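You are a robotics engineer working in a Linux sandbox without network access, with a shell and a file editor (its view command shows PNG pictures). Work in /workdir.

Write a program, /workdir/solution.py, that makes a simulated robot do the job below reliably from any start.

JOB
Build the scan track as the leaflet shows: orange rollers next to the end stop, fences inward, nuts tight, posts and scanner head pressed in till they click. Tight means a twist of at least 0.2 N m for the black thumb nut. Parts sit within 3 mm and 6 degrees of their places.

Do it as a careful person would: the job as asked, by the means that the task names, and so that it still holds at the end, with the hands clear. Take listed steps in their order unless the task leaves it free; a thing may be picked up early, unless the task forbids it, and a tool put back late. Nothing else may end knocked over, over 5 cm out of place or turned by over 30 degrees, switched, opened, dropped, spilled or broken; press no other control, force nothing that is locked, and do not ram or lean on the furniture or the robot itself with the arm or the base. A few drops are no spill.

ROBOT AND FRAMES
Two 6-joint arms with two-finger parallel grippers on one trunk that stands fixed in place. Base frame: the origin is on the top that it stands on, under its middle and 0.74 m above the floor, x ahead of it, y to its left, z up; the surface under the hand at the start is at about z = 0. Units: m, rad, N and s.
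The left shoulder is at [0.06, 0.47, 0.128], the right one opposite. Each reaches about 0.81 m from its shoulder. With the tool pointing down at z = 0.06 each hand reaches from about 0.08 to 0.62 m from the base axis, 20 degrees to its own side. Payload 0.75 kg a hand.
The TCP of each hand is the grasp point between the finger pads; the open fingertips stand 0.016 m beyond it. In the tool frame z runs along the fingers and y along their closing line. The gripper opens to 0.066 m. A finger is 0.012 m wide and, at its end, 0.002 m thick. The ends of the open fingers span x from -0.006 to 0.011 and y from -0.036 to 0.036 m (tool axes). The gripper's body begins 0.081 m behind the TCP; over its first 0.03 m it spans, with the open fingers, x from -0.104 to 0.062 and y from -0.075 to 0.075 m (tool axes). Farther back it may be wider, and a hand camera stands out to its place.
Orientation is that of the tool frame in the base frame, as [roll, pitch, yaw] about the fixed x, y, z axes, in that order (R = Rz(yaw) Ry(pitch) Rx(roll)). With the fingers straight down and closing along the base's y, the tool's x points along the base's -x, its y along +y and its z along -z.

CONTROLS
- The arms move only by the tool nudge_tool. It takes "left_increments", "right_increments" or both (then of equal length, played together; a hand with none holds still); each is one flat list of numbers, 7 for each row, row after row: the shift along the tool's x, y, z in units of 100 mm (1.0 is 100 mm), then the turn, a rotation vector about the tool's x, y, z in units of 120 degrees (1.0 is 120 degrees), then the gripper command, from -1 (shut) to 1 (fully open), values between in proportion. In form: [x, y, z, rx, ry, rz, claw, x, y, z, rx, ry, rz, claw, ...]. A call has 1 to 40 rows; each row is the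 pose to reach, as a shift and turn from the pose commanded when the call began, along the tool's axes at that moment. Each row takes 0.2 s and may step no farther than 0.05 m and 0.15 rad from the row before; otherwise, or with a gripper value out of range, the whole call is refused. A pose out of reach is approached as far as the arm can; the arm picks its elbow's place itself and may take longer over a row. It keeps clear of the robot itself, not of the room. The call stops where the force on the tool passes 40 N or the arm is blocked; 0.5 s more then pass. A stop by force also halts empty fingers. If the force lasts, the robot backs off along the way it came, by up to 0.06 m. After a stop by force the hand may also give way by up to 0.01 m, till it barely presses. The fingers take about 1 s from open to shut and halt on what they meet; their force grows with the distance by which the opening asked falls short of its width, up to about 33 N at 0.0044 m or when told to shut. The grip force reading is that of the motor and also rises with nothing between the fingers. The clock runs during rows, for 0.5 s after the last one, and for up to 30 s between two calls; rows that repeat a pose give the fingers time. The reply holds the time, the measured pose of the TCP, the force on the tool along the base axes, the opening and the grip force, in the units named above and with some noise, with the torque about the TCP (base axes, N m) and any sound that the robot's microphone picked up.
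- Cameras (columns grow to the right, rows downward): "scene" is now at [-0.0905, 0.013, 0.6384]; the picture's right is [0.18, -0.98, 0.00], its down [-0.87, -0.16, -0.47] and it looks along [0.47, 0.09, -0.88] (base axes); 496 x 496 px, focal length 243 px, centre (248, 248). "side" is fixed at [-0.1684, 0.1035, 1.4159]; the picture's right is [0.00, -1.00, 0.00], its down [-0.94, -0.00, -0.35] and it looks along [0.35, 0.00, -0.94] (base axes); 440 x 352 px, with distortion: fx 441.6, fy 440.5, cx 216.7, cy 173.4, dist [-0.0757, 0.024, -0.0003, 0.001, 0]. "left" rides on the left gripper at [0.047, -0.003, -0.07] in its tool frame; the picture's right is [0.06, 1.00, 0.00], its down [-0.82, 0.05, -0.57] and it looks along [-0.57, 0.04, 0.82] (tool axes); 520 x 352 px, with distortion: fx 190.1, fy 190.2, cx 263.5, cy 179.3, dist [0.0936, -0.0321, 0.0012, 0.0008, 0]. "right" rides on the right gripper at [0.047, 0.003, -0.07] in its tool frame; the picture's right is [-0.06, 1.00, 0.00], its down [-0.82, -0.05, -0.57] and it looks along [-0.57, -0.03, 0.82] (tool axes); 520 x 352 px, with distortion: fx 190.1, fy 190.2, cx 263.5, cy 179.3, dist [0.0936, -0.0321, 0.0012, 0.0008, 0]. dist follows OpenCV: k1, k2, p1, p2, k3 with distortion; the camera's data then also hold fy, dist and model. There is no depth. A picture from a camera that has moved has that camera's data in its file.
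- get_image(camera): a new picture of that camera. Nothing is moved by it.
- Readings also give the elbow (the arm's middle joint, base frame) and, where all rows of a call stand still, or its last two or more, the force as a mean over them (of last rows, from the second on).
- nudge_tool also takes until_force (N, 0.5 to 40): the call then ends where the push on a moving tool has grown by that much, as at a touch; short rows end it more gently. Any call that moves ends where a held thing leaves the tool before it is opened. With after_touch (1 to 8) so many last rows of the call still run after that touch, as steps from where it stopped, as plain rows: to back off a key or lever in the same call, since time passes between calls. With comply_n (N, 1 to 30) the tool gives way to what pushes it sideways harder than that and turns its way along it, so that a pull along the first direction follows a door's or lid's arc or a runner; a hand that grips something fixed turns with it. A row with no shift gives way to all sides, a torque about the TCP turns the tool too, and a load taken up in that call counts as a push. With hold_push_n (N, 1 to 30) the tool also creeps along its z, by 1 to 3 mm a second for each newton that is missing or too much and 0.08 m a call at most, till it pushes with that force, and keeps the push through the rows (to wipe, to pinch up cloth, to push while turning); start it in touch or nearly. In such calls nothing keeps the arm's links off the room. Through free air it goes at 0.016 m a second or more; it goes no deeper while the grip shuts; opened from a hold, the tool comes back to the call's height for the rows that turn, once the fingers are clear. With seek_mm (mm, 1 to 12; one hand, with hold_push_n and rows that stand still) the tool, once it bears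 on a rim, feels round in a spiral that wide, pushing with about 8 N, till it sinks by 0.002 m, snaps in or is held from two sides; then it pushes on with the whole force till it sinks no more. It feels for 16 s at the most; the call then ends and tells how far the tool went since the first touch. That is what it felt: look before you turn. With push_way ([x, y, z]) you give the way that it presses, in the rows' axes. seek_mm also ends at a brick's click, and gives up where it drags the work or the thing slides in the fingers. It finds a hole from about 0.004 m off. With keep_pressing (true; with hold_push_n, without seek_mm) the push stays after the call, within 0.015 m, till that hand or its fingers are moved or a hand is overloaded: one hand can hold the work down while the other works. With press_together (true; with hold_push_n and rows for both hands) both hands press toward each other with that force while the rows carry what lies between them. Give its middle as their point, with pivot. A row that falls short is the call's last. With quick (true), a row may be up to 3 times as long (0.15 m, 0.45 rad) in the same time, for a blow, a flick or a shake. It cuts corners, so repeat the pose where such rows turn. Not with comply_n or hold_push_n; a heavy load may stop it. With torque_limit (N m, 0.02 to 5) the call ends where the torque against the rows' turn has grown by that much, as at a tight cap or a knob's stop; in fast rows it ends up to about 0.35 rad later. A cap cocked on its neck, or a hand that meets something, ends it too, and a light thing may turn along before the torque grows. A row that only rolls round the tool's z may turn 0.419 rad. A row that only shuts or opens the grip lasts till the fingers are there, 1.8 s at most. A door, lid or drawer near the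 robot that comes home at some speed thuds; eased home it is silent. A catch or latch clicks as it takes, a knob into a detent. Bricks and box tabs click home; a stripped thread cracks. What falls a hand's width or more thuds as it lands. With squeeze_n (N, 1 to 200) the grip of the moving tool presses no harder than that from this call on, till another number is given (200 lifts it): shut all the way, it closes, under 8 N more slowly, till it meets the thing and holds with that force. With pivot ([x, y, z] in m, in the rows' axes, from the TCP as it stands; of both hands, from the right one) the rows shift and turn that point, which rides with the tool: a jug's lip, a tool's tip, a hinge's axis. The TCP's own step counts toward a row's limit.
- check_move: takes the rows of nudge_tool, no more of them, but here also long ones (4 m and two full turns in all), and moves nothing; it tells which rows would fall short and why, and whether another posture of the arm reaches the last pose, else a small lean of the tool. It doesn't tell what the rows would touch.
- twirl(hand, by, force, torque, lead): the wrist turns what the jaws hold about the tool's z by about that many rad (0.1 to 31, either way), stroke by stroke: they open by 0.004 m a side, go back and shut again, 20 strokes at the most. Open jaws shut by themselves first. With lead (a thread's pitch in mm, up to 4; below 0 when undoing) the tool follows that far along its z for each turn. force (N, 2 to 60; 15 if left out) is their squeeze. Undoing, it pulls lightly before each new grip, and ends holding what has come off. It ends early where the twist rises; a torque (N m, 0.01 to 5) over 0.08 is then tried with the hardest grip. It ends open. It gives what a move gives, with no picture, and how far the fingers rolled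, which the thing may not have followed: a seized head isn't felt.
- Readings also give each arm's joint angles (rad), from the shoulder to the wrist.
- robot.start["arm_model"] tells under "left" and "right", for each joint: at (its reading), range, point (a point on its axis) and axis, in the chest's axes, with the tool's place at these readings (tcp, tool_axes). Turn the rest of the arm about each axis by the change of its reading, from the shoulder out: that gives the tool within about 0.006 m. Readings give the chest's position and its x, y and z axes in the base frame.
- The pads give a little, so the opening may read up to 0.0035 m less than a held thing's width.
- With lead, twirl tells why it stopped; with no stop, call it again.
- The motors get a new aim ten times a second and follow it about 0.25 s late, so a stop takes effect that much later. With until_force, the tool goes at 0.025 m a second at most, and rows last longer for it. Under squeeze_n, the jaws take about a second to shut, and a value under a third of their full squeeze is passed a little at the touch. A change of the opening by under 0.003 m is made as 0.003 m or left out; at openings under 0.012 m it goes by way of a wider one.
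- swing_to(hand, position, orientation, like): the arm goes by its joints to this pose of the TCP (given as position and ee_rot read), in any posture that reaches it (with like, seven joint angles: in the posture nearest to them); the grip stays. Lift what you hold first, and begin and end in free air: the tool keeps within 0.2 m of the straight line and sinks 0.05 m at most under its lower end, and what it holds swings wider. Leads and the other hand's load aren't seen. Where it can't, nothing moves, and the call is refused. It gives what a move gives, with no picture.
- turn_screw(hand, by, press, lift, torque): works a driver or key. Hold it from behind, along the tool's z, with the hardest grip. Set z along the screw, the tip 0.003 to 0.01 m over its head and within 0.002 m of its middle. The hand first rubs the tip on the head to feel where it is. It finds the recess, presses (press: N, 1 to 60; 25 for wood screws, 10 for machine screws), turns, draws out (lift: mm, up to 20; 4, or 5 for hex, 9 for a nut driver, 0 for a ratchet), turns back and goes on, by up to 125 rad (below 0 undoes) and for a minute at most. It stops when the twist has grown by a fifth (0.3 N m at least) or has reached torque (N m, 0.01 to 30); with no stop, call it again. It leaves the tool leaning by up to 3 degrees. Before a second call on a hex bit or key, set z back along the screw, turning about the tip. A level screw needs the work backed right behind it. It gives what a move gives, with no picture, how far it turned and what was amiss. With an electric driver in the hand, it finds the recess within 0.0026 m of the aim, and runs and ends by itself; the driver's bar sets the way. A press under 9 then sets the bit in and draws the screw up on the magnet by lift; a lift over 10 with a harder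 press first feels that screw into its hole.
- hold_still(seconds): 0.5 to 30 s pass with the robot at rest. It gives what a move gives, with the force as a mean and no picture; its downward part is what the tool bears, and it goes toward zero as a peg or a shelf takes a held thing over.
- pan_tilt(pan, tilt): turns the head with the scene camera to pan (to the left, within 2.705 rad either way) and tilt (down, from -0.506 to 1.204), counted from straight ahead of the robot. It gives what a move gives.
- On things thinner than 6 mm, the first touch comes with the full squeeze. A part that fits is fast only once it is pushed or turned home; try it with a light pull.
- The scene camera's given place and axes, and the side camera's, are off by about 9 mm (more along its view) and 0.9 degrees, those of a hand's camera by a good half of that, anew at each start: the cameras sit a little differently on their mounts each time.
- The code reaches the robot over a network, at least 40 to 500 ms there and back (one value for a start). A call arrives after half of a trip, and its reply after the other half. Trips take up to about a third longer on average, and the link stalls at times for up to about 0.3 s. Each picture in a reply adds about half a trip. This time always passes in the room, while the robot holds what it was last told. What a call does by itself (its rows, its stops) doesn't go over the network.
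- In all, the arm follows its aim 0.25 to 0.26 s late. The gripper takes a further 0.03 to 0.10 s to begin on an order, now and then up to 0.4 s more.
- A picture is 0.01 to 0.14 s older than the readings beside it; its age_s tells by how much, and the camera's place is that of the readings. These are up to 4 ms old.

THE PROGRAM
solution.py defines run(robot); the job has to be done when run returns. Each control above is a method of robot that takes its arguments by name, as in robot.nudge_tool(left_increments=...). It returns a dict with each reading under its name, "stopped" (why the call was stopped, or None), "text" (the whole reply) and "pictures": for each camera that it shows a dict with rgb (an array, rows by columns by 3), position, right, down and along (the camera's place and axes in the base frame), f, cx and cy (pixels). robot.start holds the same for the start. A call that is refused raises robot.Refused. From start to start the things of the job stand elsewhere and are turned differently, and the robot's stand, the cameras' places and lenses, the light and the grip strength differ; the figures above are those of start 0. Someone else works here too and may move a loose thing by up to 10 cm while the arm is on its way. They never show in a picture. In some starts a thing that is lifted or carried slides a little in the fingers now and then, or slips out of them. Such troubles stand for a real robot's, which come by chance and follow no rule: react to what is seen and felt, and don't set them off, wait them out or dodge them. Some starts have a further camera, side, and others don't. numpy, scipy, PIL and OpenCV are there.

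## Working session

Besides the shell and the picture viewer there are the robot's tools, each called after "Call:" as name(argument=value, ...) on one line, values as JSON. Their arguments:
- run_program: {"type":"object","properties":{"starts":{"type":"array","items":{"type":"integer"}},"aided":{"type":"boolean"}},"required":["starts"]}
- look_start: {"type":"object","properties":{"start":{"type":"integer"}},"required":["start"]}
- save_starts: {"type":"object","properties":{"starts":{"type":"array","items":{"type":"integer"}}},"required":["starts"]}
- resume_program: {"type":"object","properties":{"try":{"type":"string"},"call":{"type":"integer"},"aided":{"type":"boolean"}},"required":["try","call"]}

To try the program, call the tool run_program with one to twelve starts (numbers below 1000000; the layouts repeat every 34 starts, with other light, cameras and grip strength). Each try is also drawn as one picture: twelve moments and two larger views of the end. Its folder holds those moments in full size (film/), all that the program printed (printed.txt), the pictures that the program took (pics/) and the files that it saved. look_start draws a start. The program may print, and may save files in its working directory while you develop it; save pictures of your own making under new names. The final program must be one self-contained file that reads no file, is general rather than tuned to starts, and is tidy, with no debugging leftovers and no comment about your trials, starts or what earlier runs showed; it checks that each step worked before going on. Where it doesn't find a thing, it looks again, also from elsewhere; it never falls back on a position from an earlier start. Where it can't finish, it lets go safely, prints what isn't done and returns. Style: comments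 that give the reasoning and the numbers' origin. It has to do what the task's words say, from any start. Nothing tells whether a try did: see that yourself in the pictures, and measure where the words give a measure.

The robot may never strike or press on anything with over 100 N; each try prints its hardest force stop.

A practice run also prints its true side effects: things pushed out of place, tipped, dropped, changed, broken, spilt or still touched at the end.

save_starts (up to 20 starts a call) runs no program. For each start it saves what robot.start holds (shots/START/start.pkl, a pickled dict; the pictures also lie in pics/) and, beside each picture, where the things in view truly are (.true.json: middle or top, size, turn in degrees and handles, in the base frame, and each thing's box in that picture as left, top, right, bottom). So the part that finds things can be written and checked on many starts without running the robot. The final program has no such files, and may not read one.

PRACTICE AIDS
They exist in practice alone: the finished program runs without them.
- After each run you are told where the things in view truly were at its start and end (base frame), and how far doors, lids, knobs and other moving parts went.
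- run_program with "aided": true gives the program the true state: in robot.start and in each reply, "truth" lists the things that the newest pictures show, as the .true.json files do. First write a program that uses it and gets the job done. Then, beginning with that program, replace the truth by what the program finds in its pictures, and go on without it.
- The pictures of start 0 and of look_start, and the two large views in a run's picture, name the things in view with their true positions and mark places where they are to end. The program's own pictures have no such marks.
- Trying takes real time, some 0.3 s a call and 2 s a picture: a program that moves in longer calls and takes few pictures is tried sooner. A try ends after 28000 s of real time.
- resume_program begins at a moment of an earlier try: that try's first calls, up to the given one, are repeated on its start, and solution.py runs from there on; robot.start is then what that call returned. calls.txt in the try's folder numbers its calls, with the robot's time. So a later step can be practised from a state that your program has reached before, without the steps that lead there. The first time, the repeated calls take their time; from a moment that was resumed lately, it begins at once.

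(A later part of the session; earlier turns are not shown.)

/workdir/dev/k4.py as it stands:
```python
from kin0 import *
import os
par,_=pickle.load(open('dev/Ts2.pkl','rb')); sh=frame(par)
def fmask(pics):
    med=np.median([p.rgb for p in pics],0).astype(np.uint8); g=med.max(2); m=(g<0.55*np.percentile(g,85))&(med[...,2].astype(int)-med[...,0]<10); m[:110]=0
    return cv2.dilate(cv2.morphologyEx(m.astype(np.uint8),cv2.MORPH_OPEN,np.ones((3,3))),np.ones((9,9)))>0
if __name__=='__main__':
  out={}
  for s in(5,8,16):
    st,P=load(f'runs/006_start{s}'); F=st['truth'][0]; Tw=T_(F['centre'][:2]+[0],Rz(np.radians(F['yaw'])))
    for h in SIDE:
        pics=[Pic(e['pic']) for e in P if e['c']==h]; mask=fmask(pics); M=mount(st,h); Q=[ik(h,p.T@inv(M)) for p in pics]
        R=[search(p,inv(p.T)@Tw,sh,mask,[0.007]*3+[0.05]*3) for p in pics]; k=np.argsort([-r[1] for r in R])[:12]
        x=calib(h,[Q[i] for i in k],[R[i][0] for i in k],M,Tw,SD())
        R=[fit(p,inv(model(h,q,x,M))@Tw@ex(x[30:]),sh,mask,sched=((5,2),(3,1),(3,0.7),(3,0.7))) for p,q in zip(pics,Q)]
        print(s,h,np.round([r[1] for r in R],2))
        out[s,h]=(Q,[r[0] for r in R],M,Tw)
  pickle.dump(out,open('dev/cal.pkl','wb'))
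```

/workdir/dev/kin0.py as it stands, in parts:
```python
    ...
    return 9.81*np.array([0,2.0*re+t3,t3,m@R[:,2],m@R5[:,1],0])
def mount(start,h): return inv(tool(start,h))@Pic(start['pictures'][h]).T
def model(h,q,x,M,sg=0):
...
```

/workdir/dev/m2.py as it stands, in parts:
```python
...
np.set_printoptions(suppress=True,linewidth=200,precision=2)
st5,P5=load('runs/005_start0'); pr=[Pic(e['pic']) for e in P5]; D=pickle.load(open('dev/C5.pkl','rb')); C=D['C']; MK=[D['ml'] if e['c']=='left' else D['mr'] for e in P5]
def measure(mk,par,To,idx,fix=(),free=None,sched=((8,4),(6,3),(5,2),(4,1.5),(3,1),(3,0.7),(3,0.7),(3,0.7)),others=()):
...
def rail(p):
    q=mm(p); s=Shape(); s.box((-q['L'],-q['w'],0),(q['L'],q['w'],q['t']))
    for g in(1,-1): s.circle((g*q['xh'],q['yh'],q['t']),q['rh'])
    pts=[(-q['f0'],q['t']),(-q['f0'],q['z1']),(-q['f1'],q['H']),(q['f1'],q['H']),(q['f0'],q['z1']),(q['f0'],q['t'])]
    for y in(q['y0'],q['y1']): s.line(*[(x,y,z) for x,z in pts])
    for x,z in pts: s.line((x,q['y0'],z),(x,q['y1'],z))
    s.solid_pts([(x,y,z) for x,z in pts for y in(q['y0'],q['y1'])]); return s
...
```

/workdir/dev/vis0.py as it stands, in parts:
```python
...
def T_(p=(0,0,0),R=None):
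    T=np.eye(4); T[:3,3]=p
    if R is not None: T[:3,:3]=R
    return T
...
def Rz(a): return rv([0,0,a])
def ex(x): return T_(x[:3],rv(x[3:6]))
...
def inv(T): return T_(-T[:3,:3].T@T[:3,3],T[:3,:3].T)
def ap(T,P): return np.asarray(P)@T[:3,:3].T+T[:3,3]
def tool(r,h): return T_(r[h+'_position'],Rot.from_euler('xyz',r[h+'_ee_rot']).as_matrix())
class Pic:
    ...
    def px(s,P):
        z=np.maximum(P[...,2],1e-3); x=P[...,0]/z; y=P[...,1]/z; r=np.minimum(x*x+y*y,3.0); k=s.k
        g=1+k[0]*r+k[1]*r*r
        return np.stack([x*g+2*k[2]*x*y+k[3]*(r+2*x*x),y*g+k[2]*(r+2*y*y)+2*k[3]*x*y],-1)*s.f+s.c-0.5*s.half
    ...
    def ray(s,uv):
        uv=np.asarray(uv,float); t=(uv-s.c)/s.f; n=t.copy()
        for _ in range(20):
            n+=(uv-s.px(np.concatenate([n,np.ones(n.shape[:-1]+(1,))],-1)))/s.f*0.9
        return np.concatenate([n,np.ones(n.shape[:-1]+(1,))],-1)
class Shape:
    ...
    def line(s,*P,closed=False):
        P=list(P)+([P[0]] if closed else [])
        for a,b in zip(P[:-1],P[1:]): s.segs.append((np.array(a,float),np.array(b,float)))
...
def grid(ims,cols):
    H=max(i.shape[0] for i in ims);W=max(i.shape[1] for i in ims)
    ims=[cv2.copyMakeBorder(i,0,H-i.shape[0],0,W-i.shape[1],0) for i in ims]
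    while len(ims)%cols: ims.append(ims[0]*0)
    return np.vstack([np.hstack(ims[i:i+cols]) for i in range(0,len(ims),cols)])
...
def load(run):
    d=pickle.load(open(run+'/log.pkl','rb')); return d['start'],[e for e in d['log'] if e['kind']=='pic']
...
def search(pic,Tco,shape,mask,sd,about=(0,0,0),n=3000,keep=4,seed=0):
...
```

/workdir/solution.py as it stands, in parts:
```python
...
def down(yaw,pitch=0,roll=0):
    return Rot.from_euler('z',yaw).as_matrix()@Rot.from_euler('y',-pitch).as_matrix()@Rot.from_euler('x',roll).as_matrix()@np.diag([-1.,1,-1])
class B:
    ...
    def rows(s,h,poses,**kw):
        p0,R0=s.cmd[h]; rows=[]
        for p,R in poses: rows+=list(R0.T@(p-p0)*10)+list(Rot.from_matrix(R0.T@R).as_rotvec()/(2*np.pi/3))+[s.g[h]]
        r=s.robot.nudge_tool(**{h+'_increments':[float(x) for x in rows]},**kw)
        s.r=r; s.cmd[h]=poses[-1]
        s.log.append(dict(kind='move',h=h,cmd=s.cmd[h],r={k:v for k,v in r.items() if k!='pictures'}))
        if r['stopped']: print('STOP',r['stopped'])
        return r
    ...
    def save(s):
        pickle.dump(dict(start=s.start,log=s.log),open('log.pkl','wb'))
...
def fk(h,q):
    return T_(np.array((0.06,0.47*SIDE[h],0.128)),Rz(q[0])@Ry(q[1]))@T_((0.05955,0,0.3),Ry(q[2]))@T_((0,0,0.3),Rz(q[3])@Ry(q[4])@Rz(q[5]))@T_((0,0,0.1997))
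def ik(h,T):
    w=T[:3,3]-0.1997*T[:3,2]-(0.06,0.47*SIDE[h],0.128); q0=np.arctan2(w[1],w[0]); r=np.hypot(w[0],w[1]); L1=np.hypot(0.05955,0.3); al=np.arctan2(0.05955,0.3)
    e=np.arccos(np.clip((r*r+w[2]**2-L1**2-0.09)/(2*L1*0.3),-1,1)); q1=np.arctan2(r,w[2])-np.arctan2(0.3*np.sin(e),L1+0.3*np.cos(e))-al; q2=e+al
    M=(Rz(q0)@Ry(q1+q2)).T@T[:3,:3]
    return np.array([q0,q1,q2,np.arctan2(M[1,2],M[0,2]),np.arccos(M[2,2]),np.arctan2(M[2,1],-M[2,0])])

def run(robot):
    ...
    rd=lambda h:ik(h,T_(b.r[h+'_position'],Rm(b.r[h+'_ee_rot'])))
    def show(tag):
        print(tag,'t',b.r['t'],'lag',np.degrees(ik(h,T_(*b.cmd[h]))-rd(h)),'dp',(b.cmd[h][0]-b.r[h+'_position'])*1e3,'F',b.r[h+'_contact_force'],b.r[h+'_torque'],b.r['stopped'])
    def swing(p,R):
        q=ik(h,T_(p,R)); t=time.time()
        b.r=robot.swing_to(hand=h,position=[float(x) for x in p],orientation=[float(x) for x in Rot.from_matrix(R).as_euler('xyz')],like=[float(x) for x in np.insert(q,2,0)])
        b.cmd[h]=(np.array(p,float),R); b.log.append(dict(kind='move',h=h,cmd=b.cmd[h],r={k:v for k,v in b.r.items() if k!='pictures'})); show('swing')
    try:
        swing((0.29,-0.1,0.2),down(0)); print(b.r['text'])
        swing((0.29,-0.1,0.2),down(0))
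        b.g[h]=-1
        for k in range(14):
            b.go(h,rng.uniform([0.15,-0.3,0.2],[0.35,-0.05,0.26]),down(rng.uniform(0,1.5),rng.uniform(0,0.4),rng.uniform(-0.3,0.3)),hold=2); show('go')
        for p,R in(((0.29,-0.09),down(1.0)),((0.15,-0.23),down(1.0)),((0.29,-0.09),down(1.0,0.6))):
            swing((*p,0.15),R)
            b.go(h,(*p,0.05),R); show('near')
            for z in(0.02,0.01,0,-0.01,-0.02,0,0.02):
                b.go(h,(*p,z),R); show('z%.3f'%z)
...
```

```bash
cd /workdir && grep -v "^left_\|^right_\|^chest\|^head" runs/007_start0/printed.txt | cut -c1-220
```

```text
swing t 1.6 lag [-0.39 -1.74 -0.1  -0.1  -0.07 -0.34] dp [ 2.1 -2.9 13.8] F [2.7, 4.4, 0.6] [-0.01, 0.05, -0.02] None
t: 1.6
swing t 2.4 lag [-0.34 -1.7  -0.21 -0.1  -0.01 -0.29] dp [ 1.9 -2.5 14. ] F [1.6, 4.4, 1.5] [-0.03, 0.05, -0.05] None
go t 4.2 lag [-0.33 -1.23 -0.06 -0.04 -0.13 -0.37] dp [ 0.89 -1.95  7.46] F [2.1, 2.4, 2.1] [-0.04, 0.06, -0.05] None
go t 7.2 lag [ 0.21 -0.16 -1.17 -0.15 -0.01 -0.47] dp [0.83 4.07 8.82] F [-1.5, -2.8, -2.3] [0.11, 0.03, 0.01] None
go t 10.1 lag [-0.08 -0.85 -0.11 -0.14 -0.19  0.71] dp [-0.02 -1.1   5.68] F [2.5, 2.5, 2.1] [0.0, -0.04, 0.08] None
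go t 11.9 lag [ 0.12  0.25 -0.15 -0.38 -0.5   0.51] dp [1.44 2.37 0.1 ] F [0.1, 0.9, 2.4] [-0.03, 0.0, 0.0] None
go t 14.9 lag [-0.18 -0.26 -0.97  0.13  0.   -0.35] dp [2.28 1.32 7.13] F [-3.0, -1.6, -2.2] [0.01, -0.03, -0.01] None
go t 16.7 lag [ 0.34 -0.27 -0.1  -0.26  0.01  0.39] dp [-0.91  0.83  2.31] F [0.3, 0.1, 1.0] [0.01, 0.06, 0.02] None
go t 18.7 lag [ 0.23 -0.1  -1.34 -0.2   0.39  0.56] dp [-0.23  2.57  8.24] F [-1.4, -5.6, -2.2] [0.05, 0.0, 0.03] None
go t 21.1 lag [-0.32 -1.2  -0.14  0.22  0.15 -0.62] dp [-0.44 -2.02  7.7 ] F [2.7, 3.1, 0.1] [0.0, -0.05, -0.03] None
go t 24.0 lag [ 0.43 -0.04 -1.37 -0.35  0.42  0.55] dp [-1.6   3.26  7.53] F [-0.6, -3.7, -1.8] [0.03, 0.05, 0.05] None
go t 26.4 lag [-0.01 -0.73 -0.08 -0.16 -0.24 -0.15] dp [ 0.42 -0.33  3.92] F [0.6, 1.9, 1.3] [-0.06, -0.03, -0.06] None
go t 28.2 lag [-0.14 -0.13 -0.62  0.09 -0.06 -0.22] dp [2.01 1.63 4.15] F [-0.7, -0.2, 0.3] [-0.08, 0.02, -0.05] None
go t 30.4 lag [ 0.08 -0.23 -1.   -0.08 -0.28  0.32] dp [0.7  4.23 8.41] F [-0.2, -3.7, -2.0] [-0.02, 0.03, 0.06] None
go t 32.2 lag [-0.02 -0.09 -1.64  0.01  0.4  -0.05] dp [ 1.98  3.75 10.69] F [-2.6, -3.9, -0.2] [-0.08, 0.01, 0.0] None
go t 34.3 lag [-0.06 -1.38 -0.89  0.06 -0.04 -0.15] dp [ 0.49  0.11 14.86] F [-0.3, -0.5, -2.4] [0.05, -0.02, -0.01] None
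swing t 35.5 lag [ 0.09 -0.07 -1.38 -0.47  0.25  0.37] dp [3.4 3.9 7.6] F [-1.8, -4.1, -0.8] [-0.06, 0.07, 0.06] None
near t 36.9 lag [-0.13 -0.45  0.04 -0.06 -0.22 -0.13] dp [1.6 0.4 3.3] F [0.1, 1.4, 1.2] [-0.04, 0.06, 0.04] None
z0.020 t 37.9 lag [-0.14 -0.05 -0.1  -0.06 -0.48 -0.13] dp [2.3 1.4 0.8] F [-1.2, -1.0, 11.4] [-0.08, 0.05, 0.02] None
z0.010 t 39.1 lag [-0.15  1.13  0.06 -0.04 -1.47 -0.1 ] dp [ 2.4  1.5 -9. ] F [-4.6, -6.5, 23.2] [-0.26, 0.13, 0.0] None
STOP stopped in row 2 (right hand): the force on the tool passed its limit at 43 N (the readings are from after the stop); the commanded pose is now the measured one
z0.000 t 40.3 lag [-0.02  2.42  0.3   0.24 -2.6  -0.23] dp [  0.7   2.2 -20. ] F [0.1, 1.6, 0.2] [-0.01, 0.01, 0.05] stopped in row 2 (right hand): the force on the tool passed its limit at 43 N (the readings are from af
z-0.010 t 41.3 lag [-0.02  3.36  0.77  0.12 -3.68 -0.05] dp [  0.2   0.7 -29.4] F [-2.3, -4.0, 13.6] [-0.18, 0.08, 0.03] None
z-0.020 t 42.3 lag [-0.1   4.63  0.75  0.27 -4.59 -0.26] dp [  0.4   0.7 -39.1] F [-6.1, -10.2, 27.4] [-0.34, 0.17, 0.02] None
z0.000 t 43.3 lag [-0.06  2.53  0.01  0.25 -2.38 -0.27] dp [  1.3   2.7 -19.6] F [-0.4, -1.6, -0.2] [0.03, -0.04, 0.05] None
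z0.020 t 44.4 lag [-0.12  1.25 -0.01  0.19 -2.57 -0.23] dp [ 3.8  5.6 -9.7] F [0.6, -0.2, -2.5] [0.05, -0.07, 0.03] None
swing t 47.7 lag [ 0.3  -0.92 -0.05 -0.14 -0.11  0.26] dp [-0.7  0.6  4.4] F [1.9, 2.5, -0.3] [-0.04, 0.01, 0.03] None
near t 49.1 lag [-0.04  0.02 -0.24 -0.03 -0.07 -0.04] dp [0.9 1.6 0.9] F [0.7, -0.3, 1.6] [-0.04, 0.04, 0.03] None
z0.020 t 50.1 lag [-0.15  0.01 -0.26 -0.04 -0.04 -0.14] dp [1.4 1.6 0.9] F [0.0, 0.2, 0.6] [-0.01, 0.04, 0.0] None
STOP stopped in row 2 (right hand): the force on the tool passed its limit at 48 N (the readings are from after the stop); the commanded pose is now the measured one
z0.010 t 51.4 lag [-0.18  1.65  0.34 -0.02 -2.22 -0.18] dp [ 1.5  1.6 -8.6] F [-1.1, -1.1, 5.2] [0.02, 0.04, -0.03] stopped in row 2 (right hand): the force on the tool passed its limit at 48 N (the readings are from aft
z0.000 t 52.5 lag [-0.19  3.39  0.89 -0.02 -4.51 -0.2 ] dp [  1.6   1.7 -18.3] F [-4.3, -8.3, 30.3] [-0.29, 0.1, 0.04] None
STOP stopped in row 2 (right hand): the force on the tool passed its limit at 50 N (the readings are from after the stop); the commanded pose is now the measured one
z-0.010 t 53.4 lag [-0.48  5.34  1.32  0.58 -6.81 -0.29] dp [  1.5   2.  -28.4] F [-0.3, -1.8, 5.0] [0.02, -0.03, 0.04] stopped in row 2 (right hand): the force on the tool passed its limit at 50 N (the readings are from
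STOP stopped in row 2 (right hand): the force on the tool passed its limit at 41 N (the readings are from after the stop); the commanded pose is now the measured one
z-0.020 t 54.7 lag [-0.41  7.16  1.88  0.45 -9.35 -0.24] dp [  1.5   2.  -38.4] F [-0.8, -0.5, 6.4] [0.06, -0.01, 0.05] stopped in row 2 (right hand): the force on the tool passed its limit at 41 N (the readings are from
z0.000 t 55.7 lag [-0.38  6.01  1.92  0.52 -9.24 -0.22] dp [  2.6   6.2 -33.9] F [0.3, 0.1, -2.7] [0.03, 0.0, 0.04] None
z0.020 t 56.7 lag [-0.47  5.26  2.12  0.63 -8.73 -0.34] dp [  2.8   6.7 -31.9] F [1.0, 0.1, -3.1] [0.05, -0.04, 0.04] None
swing t 60.2 lag [-0.18 -0.16 -1.08 -0.59 -0.52  0.1 ] dp [5.6 4.6 9.5] F [-2.4, -2.2, -0.8] [-0.03, 0.07, -0.04] None
near t 61.6 lag [ 0.05 -0.13 -0.18 -1.42 -0.46  1.77] dp [2. 2. 3.] F [0.5, 0.8, 1.8] [-0.06, 0.09, 0.03] None
z0.020 t 62.6 lag [-0.05  0.77 -0.1  -1.54 -0.93  1.66] dp [ 1.7  1.3 -3.5] F [-6.8, -11.0, 16.3] [-0.25, 0.17, -0.03] None
STOP stopped in row 2 (right hand): the force on the tool passed its limit at 43 N (the readings are from after the stop); the commanded pose is now the measured one
z0.010 t 63.7 lag [-0.05  2.13 -0.02 -1.14 -1.36  1.21] dp [  0.   -0.1 -13.7] F [0.0, -0.2, 1.3] [-0.01, -0.01, 0.03] stopped in row 2 (right hand): the force on the tool passed its limit at 43 N (the readings are from 
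z0.000 t 64.7 lag [-0.17  3.41  0.21 -2.   -2.15  2.01] dp [ -0.9  -2.1 -23.4] F [-5.7, -10.1, 14.8] [-0.3, 0.15, 0.0] None
z-0.010 t 65.7 lag [-0.21  4.71  0.07 -5.66 -2.03  5.84] dp [ -2.   -4.3 -33. ] F [-10.6, -18.6, 27.6] [-0.41, 0.19, -0.01] None
STOP stopped in row 2 (right hand): the force on the tool passed its limit at 46 N (the readings are from after the stop); the commanded pose is now the measured one
z-0.020 t 66.8 lag [ -0.17   6.27   0.36 -32.96  -3.22  34.05] dp [ -3.1  -5.5 -43.7] F [1.2, -0.5, 1.9] [0.04, -0.1, -0.03] stopped in row 2 (right hand): the force on the tool passed its limit at 46 N (the readings are
z0.000 t 67.8 lag [-0.01  5.28  0.07 -4.86 -3.47  5.85] dp [ -0.8  -0.3 -34.3] F [-0.6, 0.9, -2.2] [0.05, -0.03, -0.02] None
z0.020 t 68.8 lag [ 0.01  5.12  0.34 -1.02 -3.46  1.66] dp [ -1.1   0.1 -34.7] F [0.8, 0.0, -2.2] [0.06, 0.0, -0.02] None
swing t 72.1 lag [-0.33 -0.2  -1.26  0.06  0.42 -0.13] dp [4.  2.2 8. ] F [-2.5, -4.0, -1.6] [0.01, -0.03, 0.01] None
STOP stopped in row 2 (right hand): the force on the tool changed by as much as was asked; the commanded pose now lies on the row's line, as far along as the tool got
until t 75.7 lag [-0.39  5.44  1.75 -0.04 -7.58 -0.05] dp [  4.    0.6 -49.7] F [-0.4, -0.2, 2.9] [0.01, 0.0, 0.04] stopped in row 2 (right hand): the force on the tool changed by as much as was asked; the commanded pose
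t: 75.7
right joints allow a turn about the tool's z of: [2.967, -2.967]
stops so far: 6, the hardest at 50 N
stopped in row 2 (right hand): the force on the tool changed by as much as was asked; the commanded pose now lies on the row's line, as far along as the tool got
zero t 76.7 lag [-0.03  0.06 -0.11  0.07  0.16 -0.12] dp [0. 0. 0.] F [-0.1, 1.4, 1.0] [-0.04, 0.05, 0.0] None
up t 78.1 lag [ 0.07 -0.68 -1.14  0.09  0.62 -0.08] dp [ 2.   4.9 10.6] F [0.5, 0.1, -2.5] [0.06, -0.02, -0.02] None
up t 79.5 lag [ 0.23 -0.62 -1.05  0.09  0.59 -0.02] dp [-0.1  3.8 10.1] F [0.2, -0.5, -2.3] [0.03, -0.05, 0.0] None
up t 80.9 lag [ 0.11  0.46  0.22  0.01  0.12 -0.01] dp [-1.9 -1.4 -4.6] F [0.0, 0.0, 2.1] [-0.1, 0.01, -0.01] None
push t 85.8 lag [-0.08 -0.06 -0.62  0.1   1.72 -0.07] dp [-0.8 -1.9  3.3] F [-2.7, -5.3, 16.3] [-0.12, 0.06, 0.07] None
t: 85.8
right joints allow a turn about the tool's z of: [2.967, -2.967]
stops so far: 6, the hardest at 50 N
up t 87.0 lag [-0.08 -0.06 -0.62  0.1   1.72 -0.07] dp [-0.8 -1.9  3.3] F [-2.4, -4.7, 16.0] [-0.13, 0.07, 0.04] None
up t 88.2 lag [ 0.03 -1.88 -1.88  0.1   2.72 -0.01] dp [ 1.6  3.7 23.3] F [1.3, 1.1, -1.9] [0.03, 0.0, -0.01] None
up t 89.6 lag [ 0.06 -1.31 -2.83  0.2   3.05 -0.23] dp [ 1.   3.9 24.3] F [-0.4, 0.1, -1.9] [0.02, -0.09, 0.01] None
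up t 90.8 lag [ 0.08 -0.46 -1.45  0.15  2.72 -0.08] dp [-1.8 -0.9 10.8] F [0.7, 0.7, 1.3] [-0.04, -0.03, 0.0] None
every row is in reach
```

```bash
cd /workdir
python - <<'E'
import cv2,numpy as np
def cr(f,x,y,w,h,s):
    im=cv2.imread(f)[y:y+h,x:x+w]; im=cv2.resize(im,None,fx=s,fy=s,interpolation=cv2.INTER_CUBIC); return (255*(im/255.)**0.5).astype(np.uint8)
import sys; sys.path.insert(0,'dev')
from vis0 import grid
import glob
ims=[cr('shots/10/pics/000_scene.png',130,30,300,150,3),cr('shots/8/pics/000_scene.png',330,20,160,150,3)]
fs=sorted(glob.glob('shots/*/pics/000_side.png'))
ims+=[cr(f,40,40,360,230,2.4) for f in fs[:2]]
cv2.imwrite('view/a.png',grid(ims,2))
E
```

```text
(no output)
```

View /workdir/view/a.png

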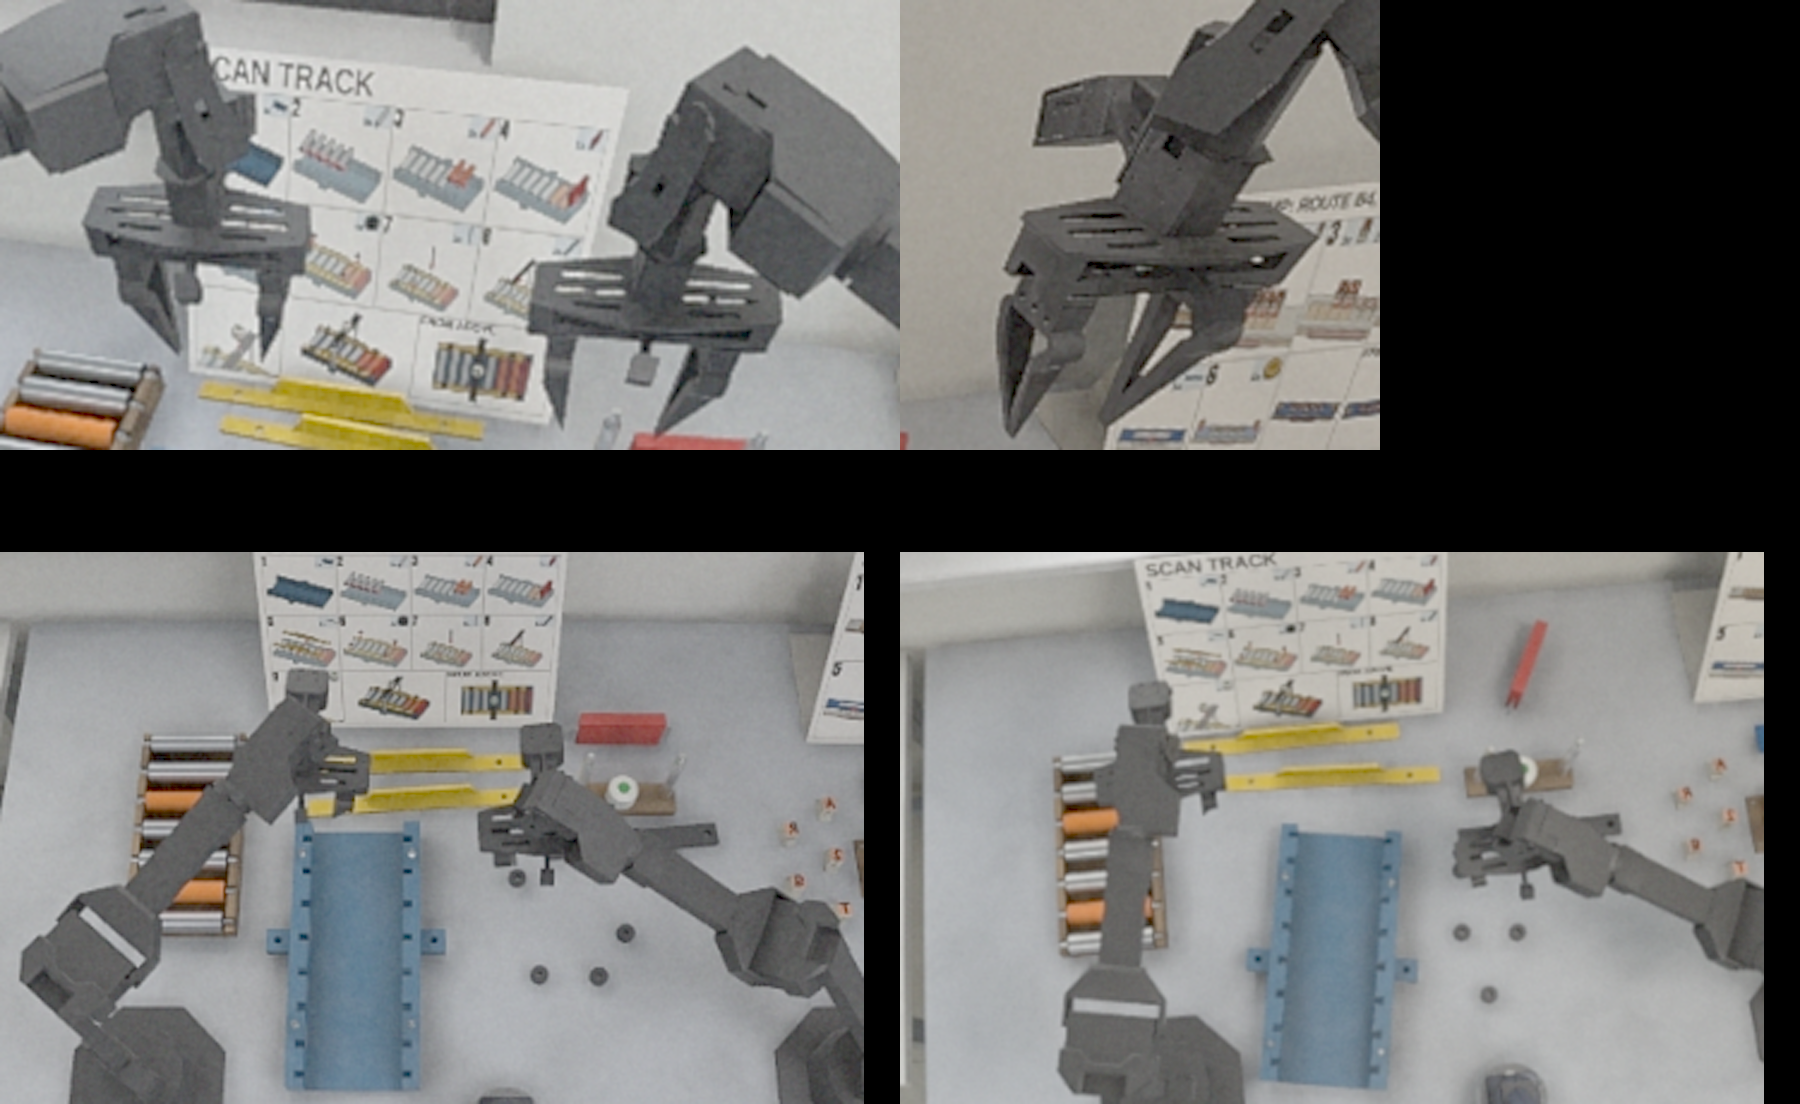

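```bash
cd /workdir && python - <<'E'
import cv2,numpy as np,pickle,sys
sys.path.insert(0,'dev')
from vis0 import *
def gridlines(im,x0,y0,s,step=20):
    for x in range((x0//step+1)*step,x0+int(im.shape[1]/s),step):
        X=int((x-x0+0.5)*s); cv2.line(im,(X,0),(X,im.shape[0]),(0,200,255),1); cv2.putText(im,str(x),(X+2,12),0,0.4,(0,0,255),1)
    for y in range((y0//step+1)*step,y0+int(im.shape[0]/s),step):
        Y=int((y-y0+0.5)*s); cv2.line(im,(0,Y),(im.shape[1],Y),(0,200,255),1); cv2.putText(im,str(y),(2,Y-2),0,0.4,(0,0,255),1)
    return im
def cr(im,x,y,w,h,s):
    im=cv2.resize(im[y:y+h,x:x+w,::-1],None,fx=s,fy=s,interpolation=cv2.INTER_CUBIC); return gridlines((255*(im/255.)**0.6).astype(np.uint8),x,y,s)
ims=[]
for s in(2,8):
    st=pickle.load(open(f'shots/{s}/start.pkl','rb')); print(s,list(st['pictures']))
    ims.append(cr(st['pictures']['scene']['rgb'],120,80,190,140,4.5))
    if 'side' in st['pictures']: ims.append(cr(st['pictures']['side']['rgb'],120,0,190,160,4.5))
cv2.imwrite('view/a.png',grid(ims,2))
st,P=load('runs/005_start0'); 
print([(i,e['r']['right_finger_gap']) for i,e in enumerate(P) if i>=45])
ims=[cr(P[i]['pic']['rgb'],0,120,520,232,1.9) for i in range(45,51)]
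cv2.imwrite('view/b.png',grid(ims,2))
E
```

```text
2 ['scene', 'right', 'left', 'side']
8 ['scene', 'right', 'left', 'side']
[(45, 0.066), (46, 0.053), (47, 0.04), (48, 0.026), (49, 0.013), (50, 0.0), (51, 0.0)]
```

View /workdir/view/a.png

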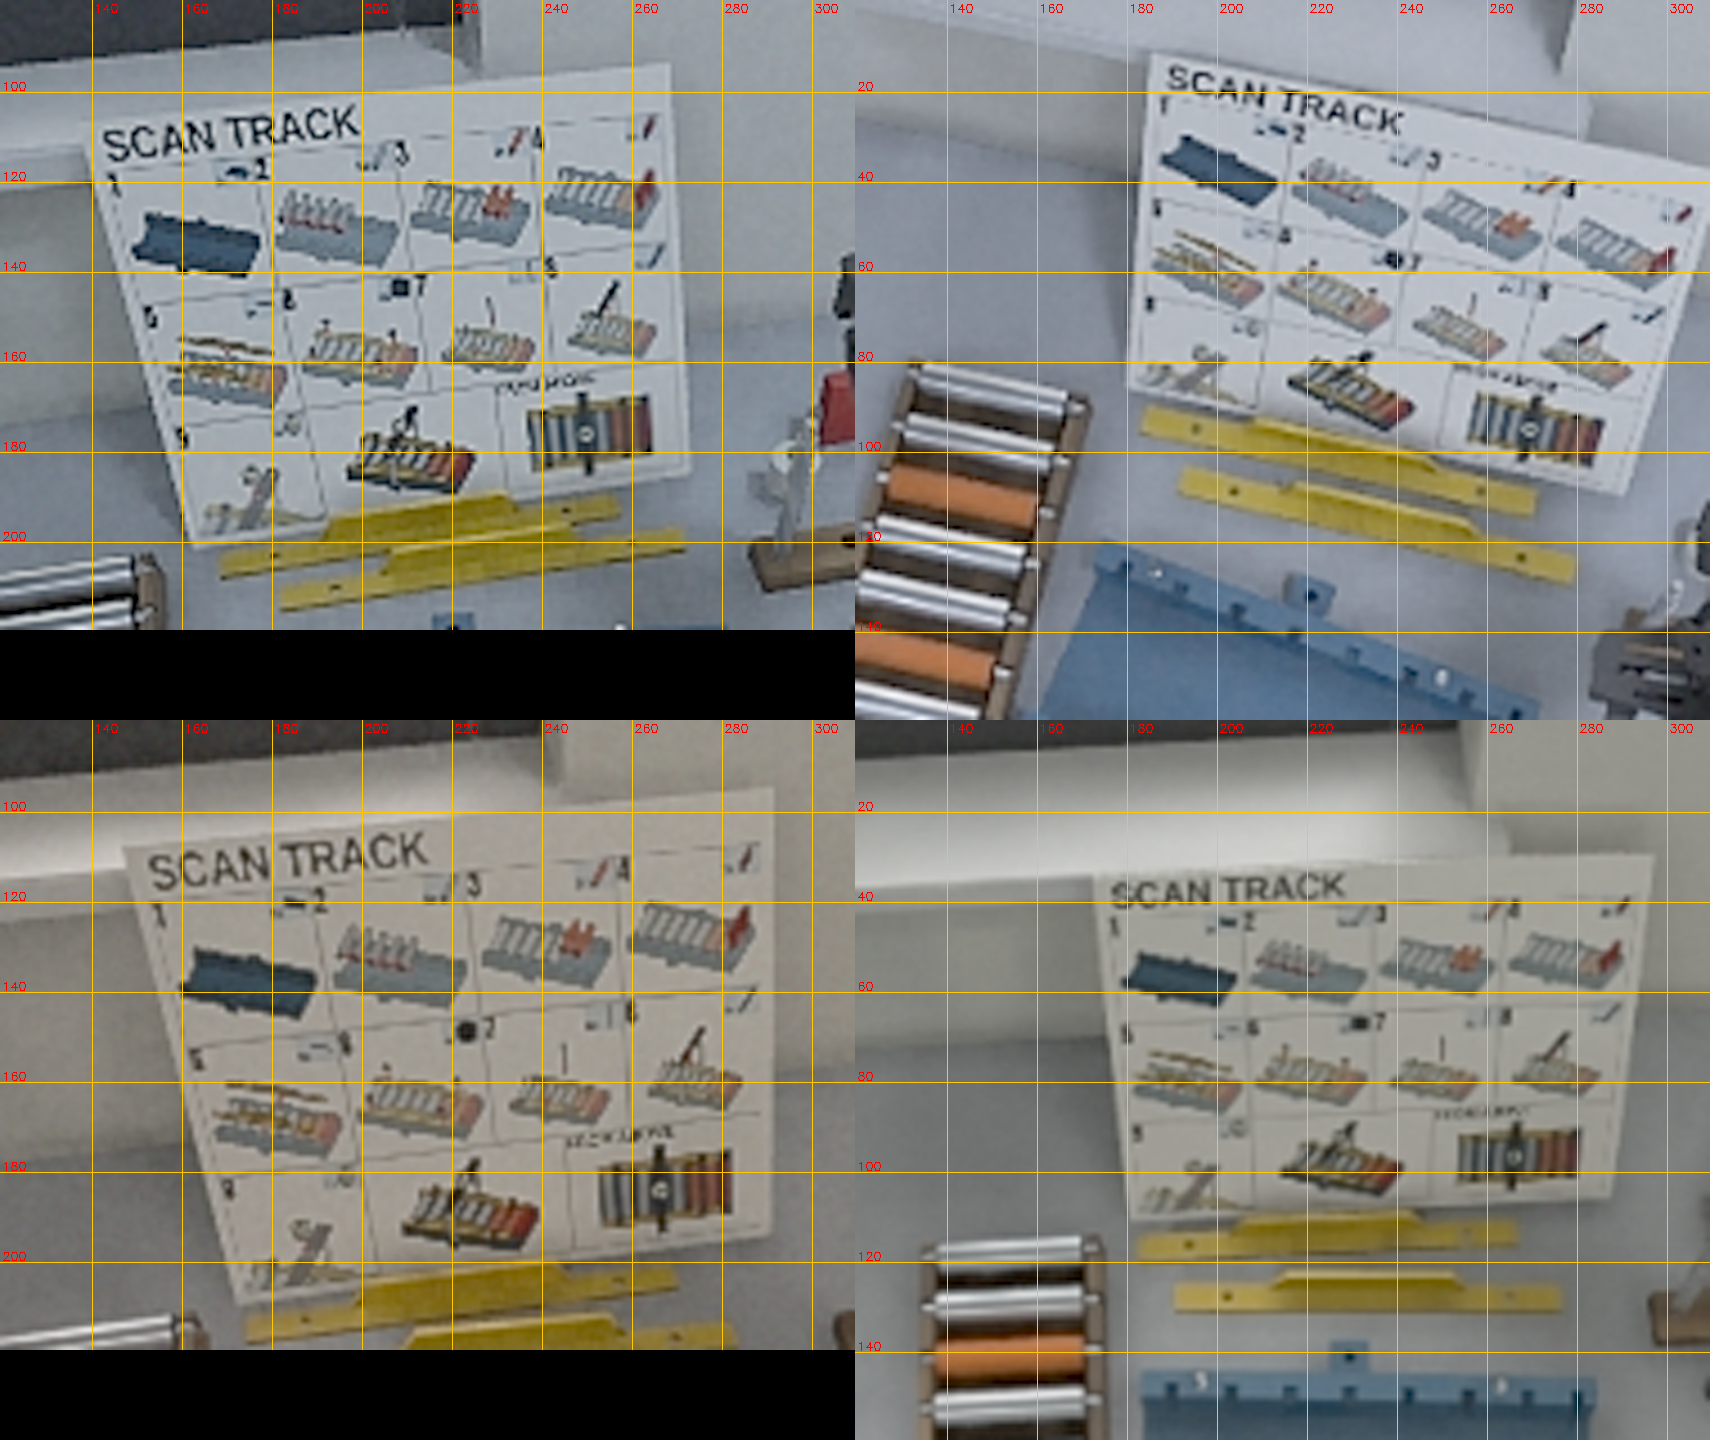

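View /workdir/view/b.png

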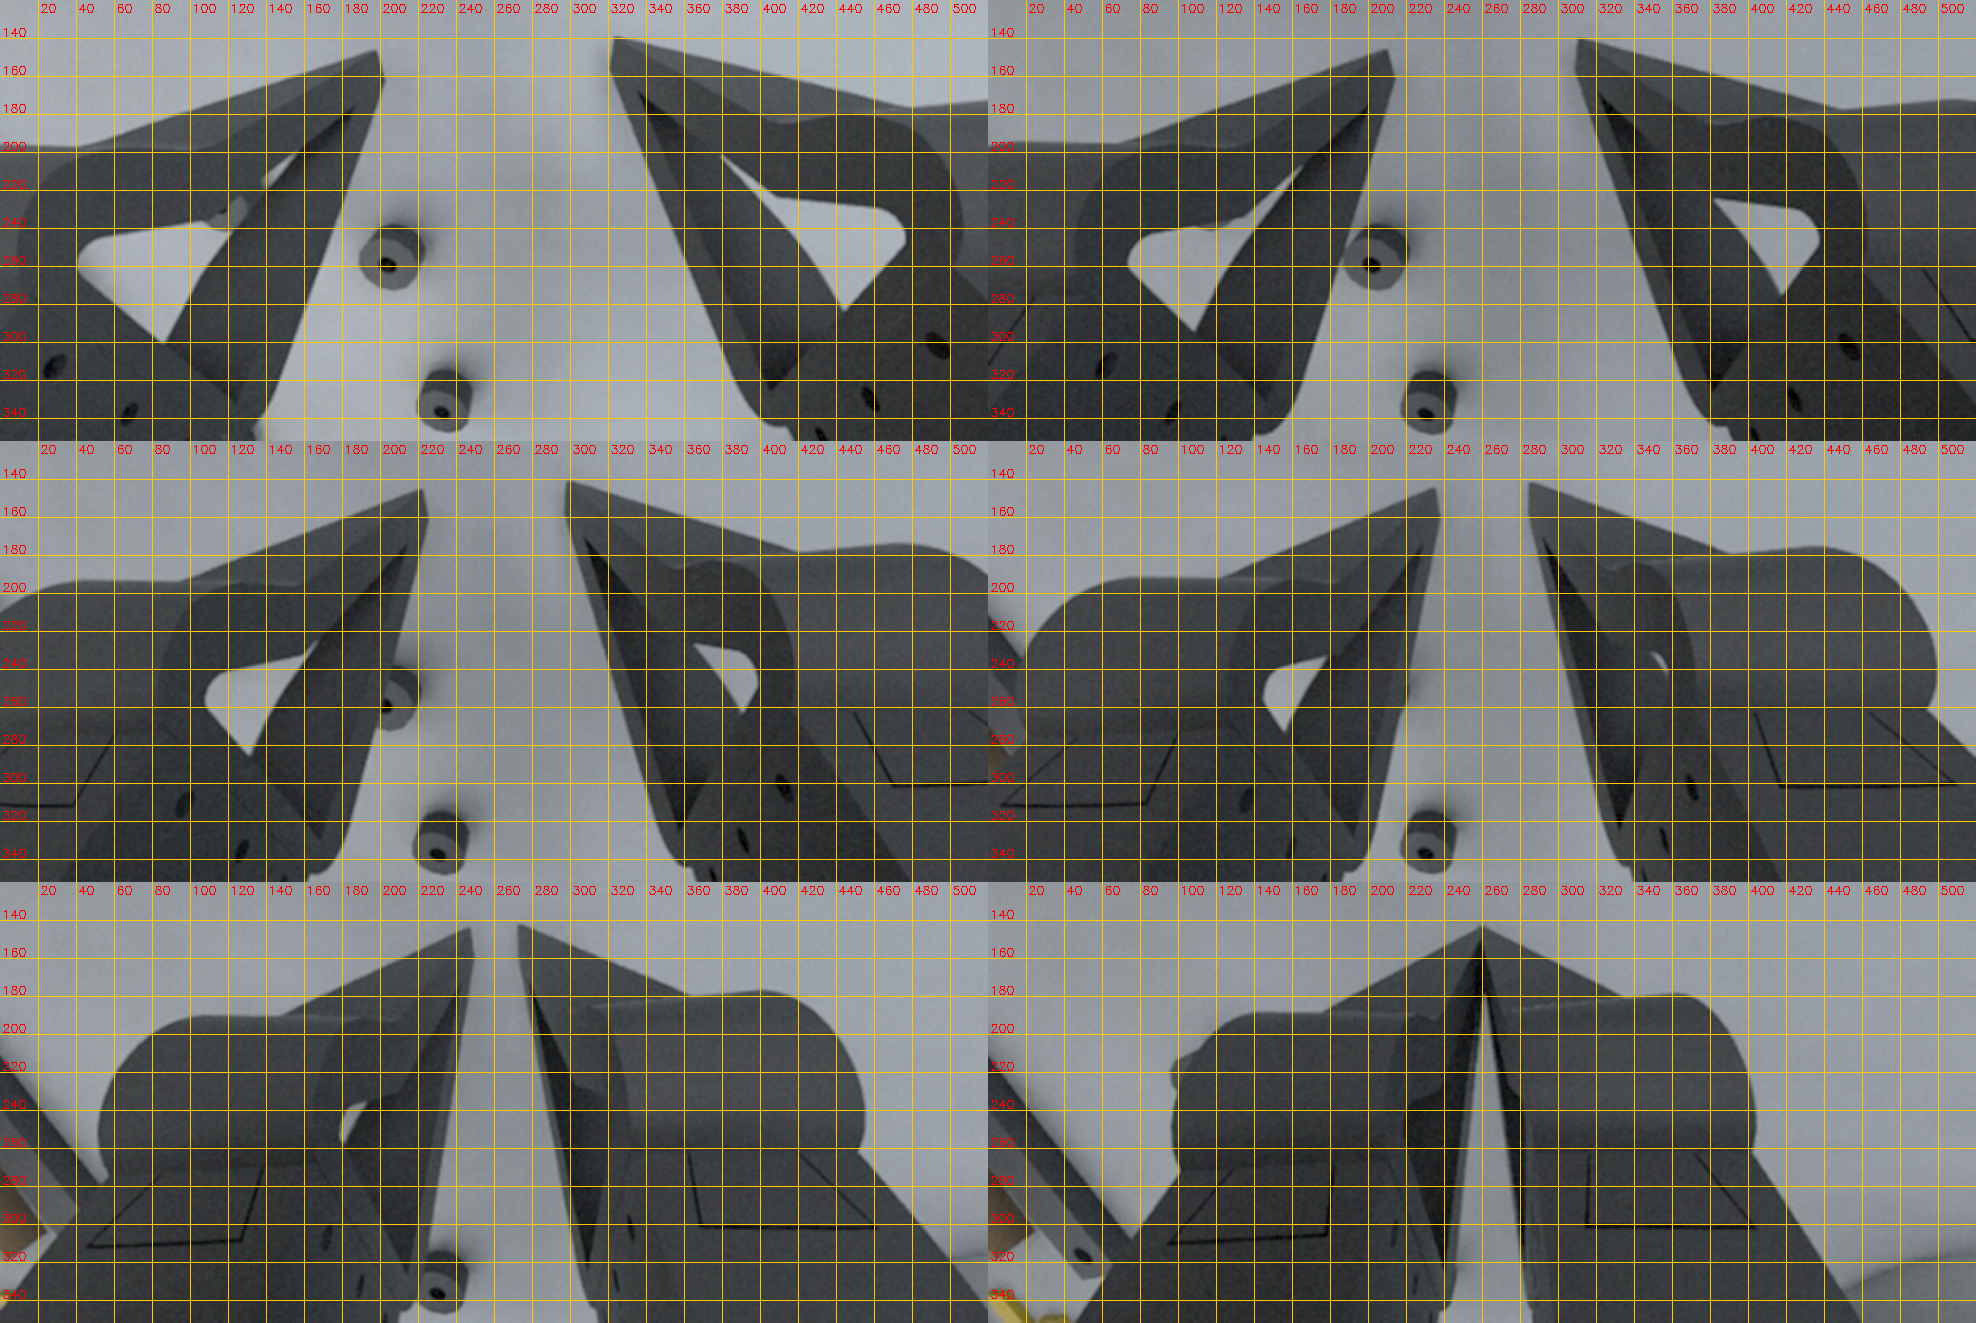

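```bash
cd /workdir && cat dev/m1.py | head -20; python - <<'E'
import sys; sys.path.insert(0,'dev')
from vis0 import *
np.set_printoptions(suppress=True,precision=1,linewidth=200)
def tri(O,D):
    A=sum(np.eye(3)-np.outer(d,d)/(d@d) for d in D); b=sum((np.eye(3)-np.outer(d,d)/(d@d))@o for o,d in zip(O,D)); return np.linalg.solve(A,b)
for s,C in((2,[((138,112),(185.5,11.5)),((268,93.5),(311,37.5)),((273,184.5),(290.5,109.5)),((162.5,201.5),(180,85.5))]),(8,[((147,107.5),(172,34.5)),((291,94.5),(296.5,29.5)),((291,194),(287.5,105.5)),((172,209.5),(181,111))])):
    st=pickle.load(open(f'shots/{s}/start.pkl','rb')); a,b=Pic(st['pictures']['scene']),Pic(st['pictures']['side'])
    for u,v in C: print(s,1e3*tri([a.T[:3,3],b.T[:3,3]],[a.T[:3,:3]@a.ray(u),b.T[:3,:3]@b.ray(v)]))
    # rectangle fit from the scene camera alone
    def f(x):
        P=np.array([[x[5],x[3]/2,x[4]],[x[5],-x[3]/2,x[4]],[0,-x[3]/2,0],[0,x[3]/2,0]]); P=ap(T_((x[0],x[1],0),Rz(x[2])),P)
        return np.r_[(a.px(ap(inv(a.T),P))-[c[0] for c in C]).ravel(),(b.px(ap(inv(b.T),P))-[c[1] for c in C]).ravel()*0.2]
    r=least_squares(f,[0.6,0,0,0.4,0.3,0.1]); print(r.x*1e3,r.fun)
D=pickle.load(open('dev/C5.pkl','rb')); st,P=load('runs/005_start0'); p=Pic(P[45]['pic']); M=D['camR']; print(M[:3,3]*1e3 if np.ndim(M)==2 else M*1e3)
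if np.ndim(M)==1: M=inv(tool(st,'right'))@Pic(st['pictures']['right']).T@ex(M)
F=dict(tip={66:(324,139.5),40:(299,141),13:(273,142.5),0:(260,143)},tip2={66:(321,156),40:(297.5,158),13:(273,160)},knee={66:(478,176),40:(420,178.5),13:(364,180),0:(336,181)},sh={40:(475,174),13:(400,177),0:(364,178.5)},rnd={26:(499,240),13:(455,240),0:(404,243)},neck={26:(494,262),13:(451,262),0:(402,263)},inner={66:(403,342),40:(357,342),13:(310,342),0:(287,342)},sq={40:(470,302),26:(417,302),13:(369,301.5),0:(316,301.5)},scr={66:(493,302),53:(454,302),40:(412,302)})
for k,v in F.items(): print(k,1e3*tri([M[:3,3]-[0,g/2000,0] for g in v],[M[:3,:3]@p.ray(u) for u in v.values()]))
F=dict(tip={66:(198,146),40:(222,145),13:(247.5,144),0:(259.5,143)},tip2={66:(202,162),40:(225,161),13:(249,160)},knee={66:(40,197),40:(93,194),13:(146,190),0:(175,188)},inner={66:(136,342),40:(172,345),13:(220,345),0:(242,343)})
for k,v in F.items(): print(k,1e3*tri([M[:3,3]+[0,g/2000,0] for g in v],[M[:3,:3]@p.ray(u) for u in v.values()]))
E
```

```text
from k6 import *
from k4 import fmask
par,TsL=pickle.load(open('dev/Ts2.pkl','rb')); sh=frame(par)
keep=[i for i in range(len(pics)) if i not in(7,14)]
ML=mount(st,'left'); QL=[ik('left',p.T@inv(ML)) for p in pics]
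use=['off','cam','base','tilt']
xl,r=cal('left',[QL[i] for i in keep],[TsL[i] for i in keep],ML,Tw,use,np.zeros((30,6))); print(np.abs(r).mean(0))
st5,P5=load('runs/005_start0'); pr=[Pic(e['pic']) for e in P5]; MR=mount(st5,'right')
mr=fmask(pr[16:45]); fr=pr[16:24]; QR=[ik('right',p.T@inv(MR)) for p in fr]
R=[search(p,inv(p.T)@Tw,sh,mr,[0.008]*3+[0.05]*3,n=8000) for p in fr]; print([round(r[1],2) for r in R])
k=[i for i in range(8) if R[i][1]>0.45]
xr,r=cal('right',[QR[i] for i in k],[R[i][0] for i in k],MR,Tw,use,np.zeros((30,6))); print(np.abs(r).mean(0),{k:xr[k]*1e3 for k in use})
C=[]
for e,p in zip(P5[:51],pr):
    h=e['c']; M,x=(ML,xl) if h=='left' else (MR,xr); C.append(mod(h,ik(h,p.T@inv(M)),x,M,0))
pickle.dump(dict(C=C,ml=mask,mr=mr,camL=ML@ex(xl['cam']),camR=MR@ex(xr['cam'])),open('dev/C5.pkl','wb'))
2 [765.3 160.5 232.6]
2 [ 757.3 -265.9  250.8]
2 [ 609.6 -269.   -16.9]
2 [602.9 157.  -11. ]
[594.2 -52.2  23.  420.5 249.5 152.1] [-0.4 -1.6 -0.5  1.7  0.9 -0.9  0.6  0.3 -0.9  0.6 -0.7  0.2 -0.6 -0.1 -0.6  0.3]
8 [636.5 141.1 273.4]
8 [ 645.2 -281.8  264.4]
8 [ 516.6 -294.   -33.8]
8 [485.8 142.8  11.6]
[489.2 -61.7  -8.9 430.5 263.4 160.7] [-0.   0.1  0.1 -0.   0.1  0.   0.4 -0.2 -1.  -0.1 -0.5 -0.1 -0.5  0.5 -0.9  0.3]
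[ 51.    5.5 -79.7]
tip [ 9.1  1.5 13.2]
tip2 [-1.4  1.4 14.1]
knee [ 20.6  22.9 -39. ]
sh [ 27.4  24.5 -47.6]
rnd [ 25.3  25.  -60.9]
neck [ 21.8  25.2 -62. ]
inner [-22.7   8.3 -58.9]
sq [ 20.7  11.3 -66.9]
scr [ 12.5   8.8 -63.6]
tip [ 8.5  1.  14.7]
tip2 [-1.1  0.9 14.3]
knee [ 22.  -19.  -40.7]
inner [-22.8  -5.4 -58.6]
```

```bash
cd /workdir
python - <<'E'
s=open('solution.py').read()
s=s[:s.index('    try:\n        swing((0.29')]+'''
    try:
        swing((0.36,-0.12,0.2),down(0.6)); q=ik(h,T_(*b.cmd[h])); q0=q.copy()
        def step(d,hold=1):
            nonlocal q
            q=q+np.radians(d); T=fk(h,q); b.rows(h,[(T[:3,3],T[:3,:3])]*(1+hold)); print(np.degrees(q-q0),np.degrees(rd(h)-q0),b.r[h+'_contact_force'])
        for k in range(4): step(np.zeros(6))
        for j in(0,1,2,4):
            print('joint',j)
            for d in [0.2]*9+[-0.2]*12: step(np.eye(6)[j]*d)
    finally: b.save()
'''
open('solution.py','w').write(s)
E
```

```text
(no output)
```

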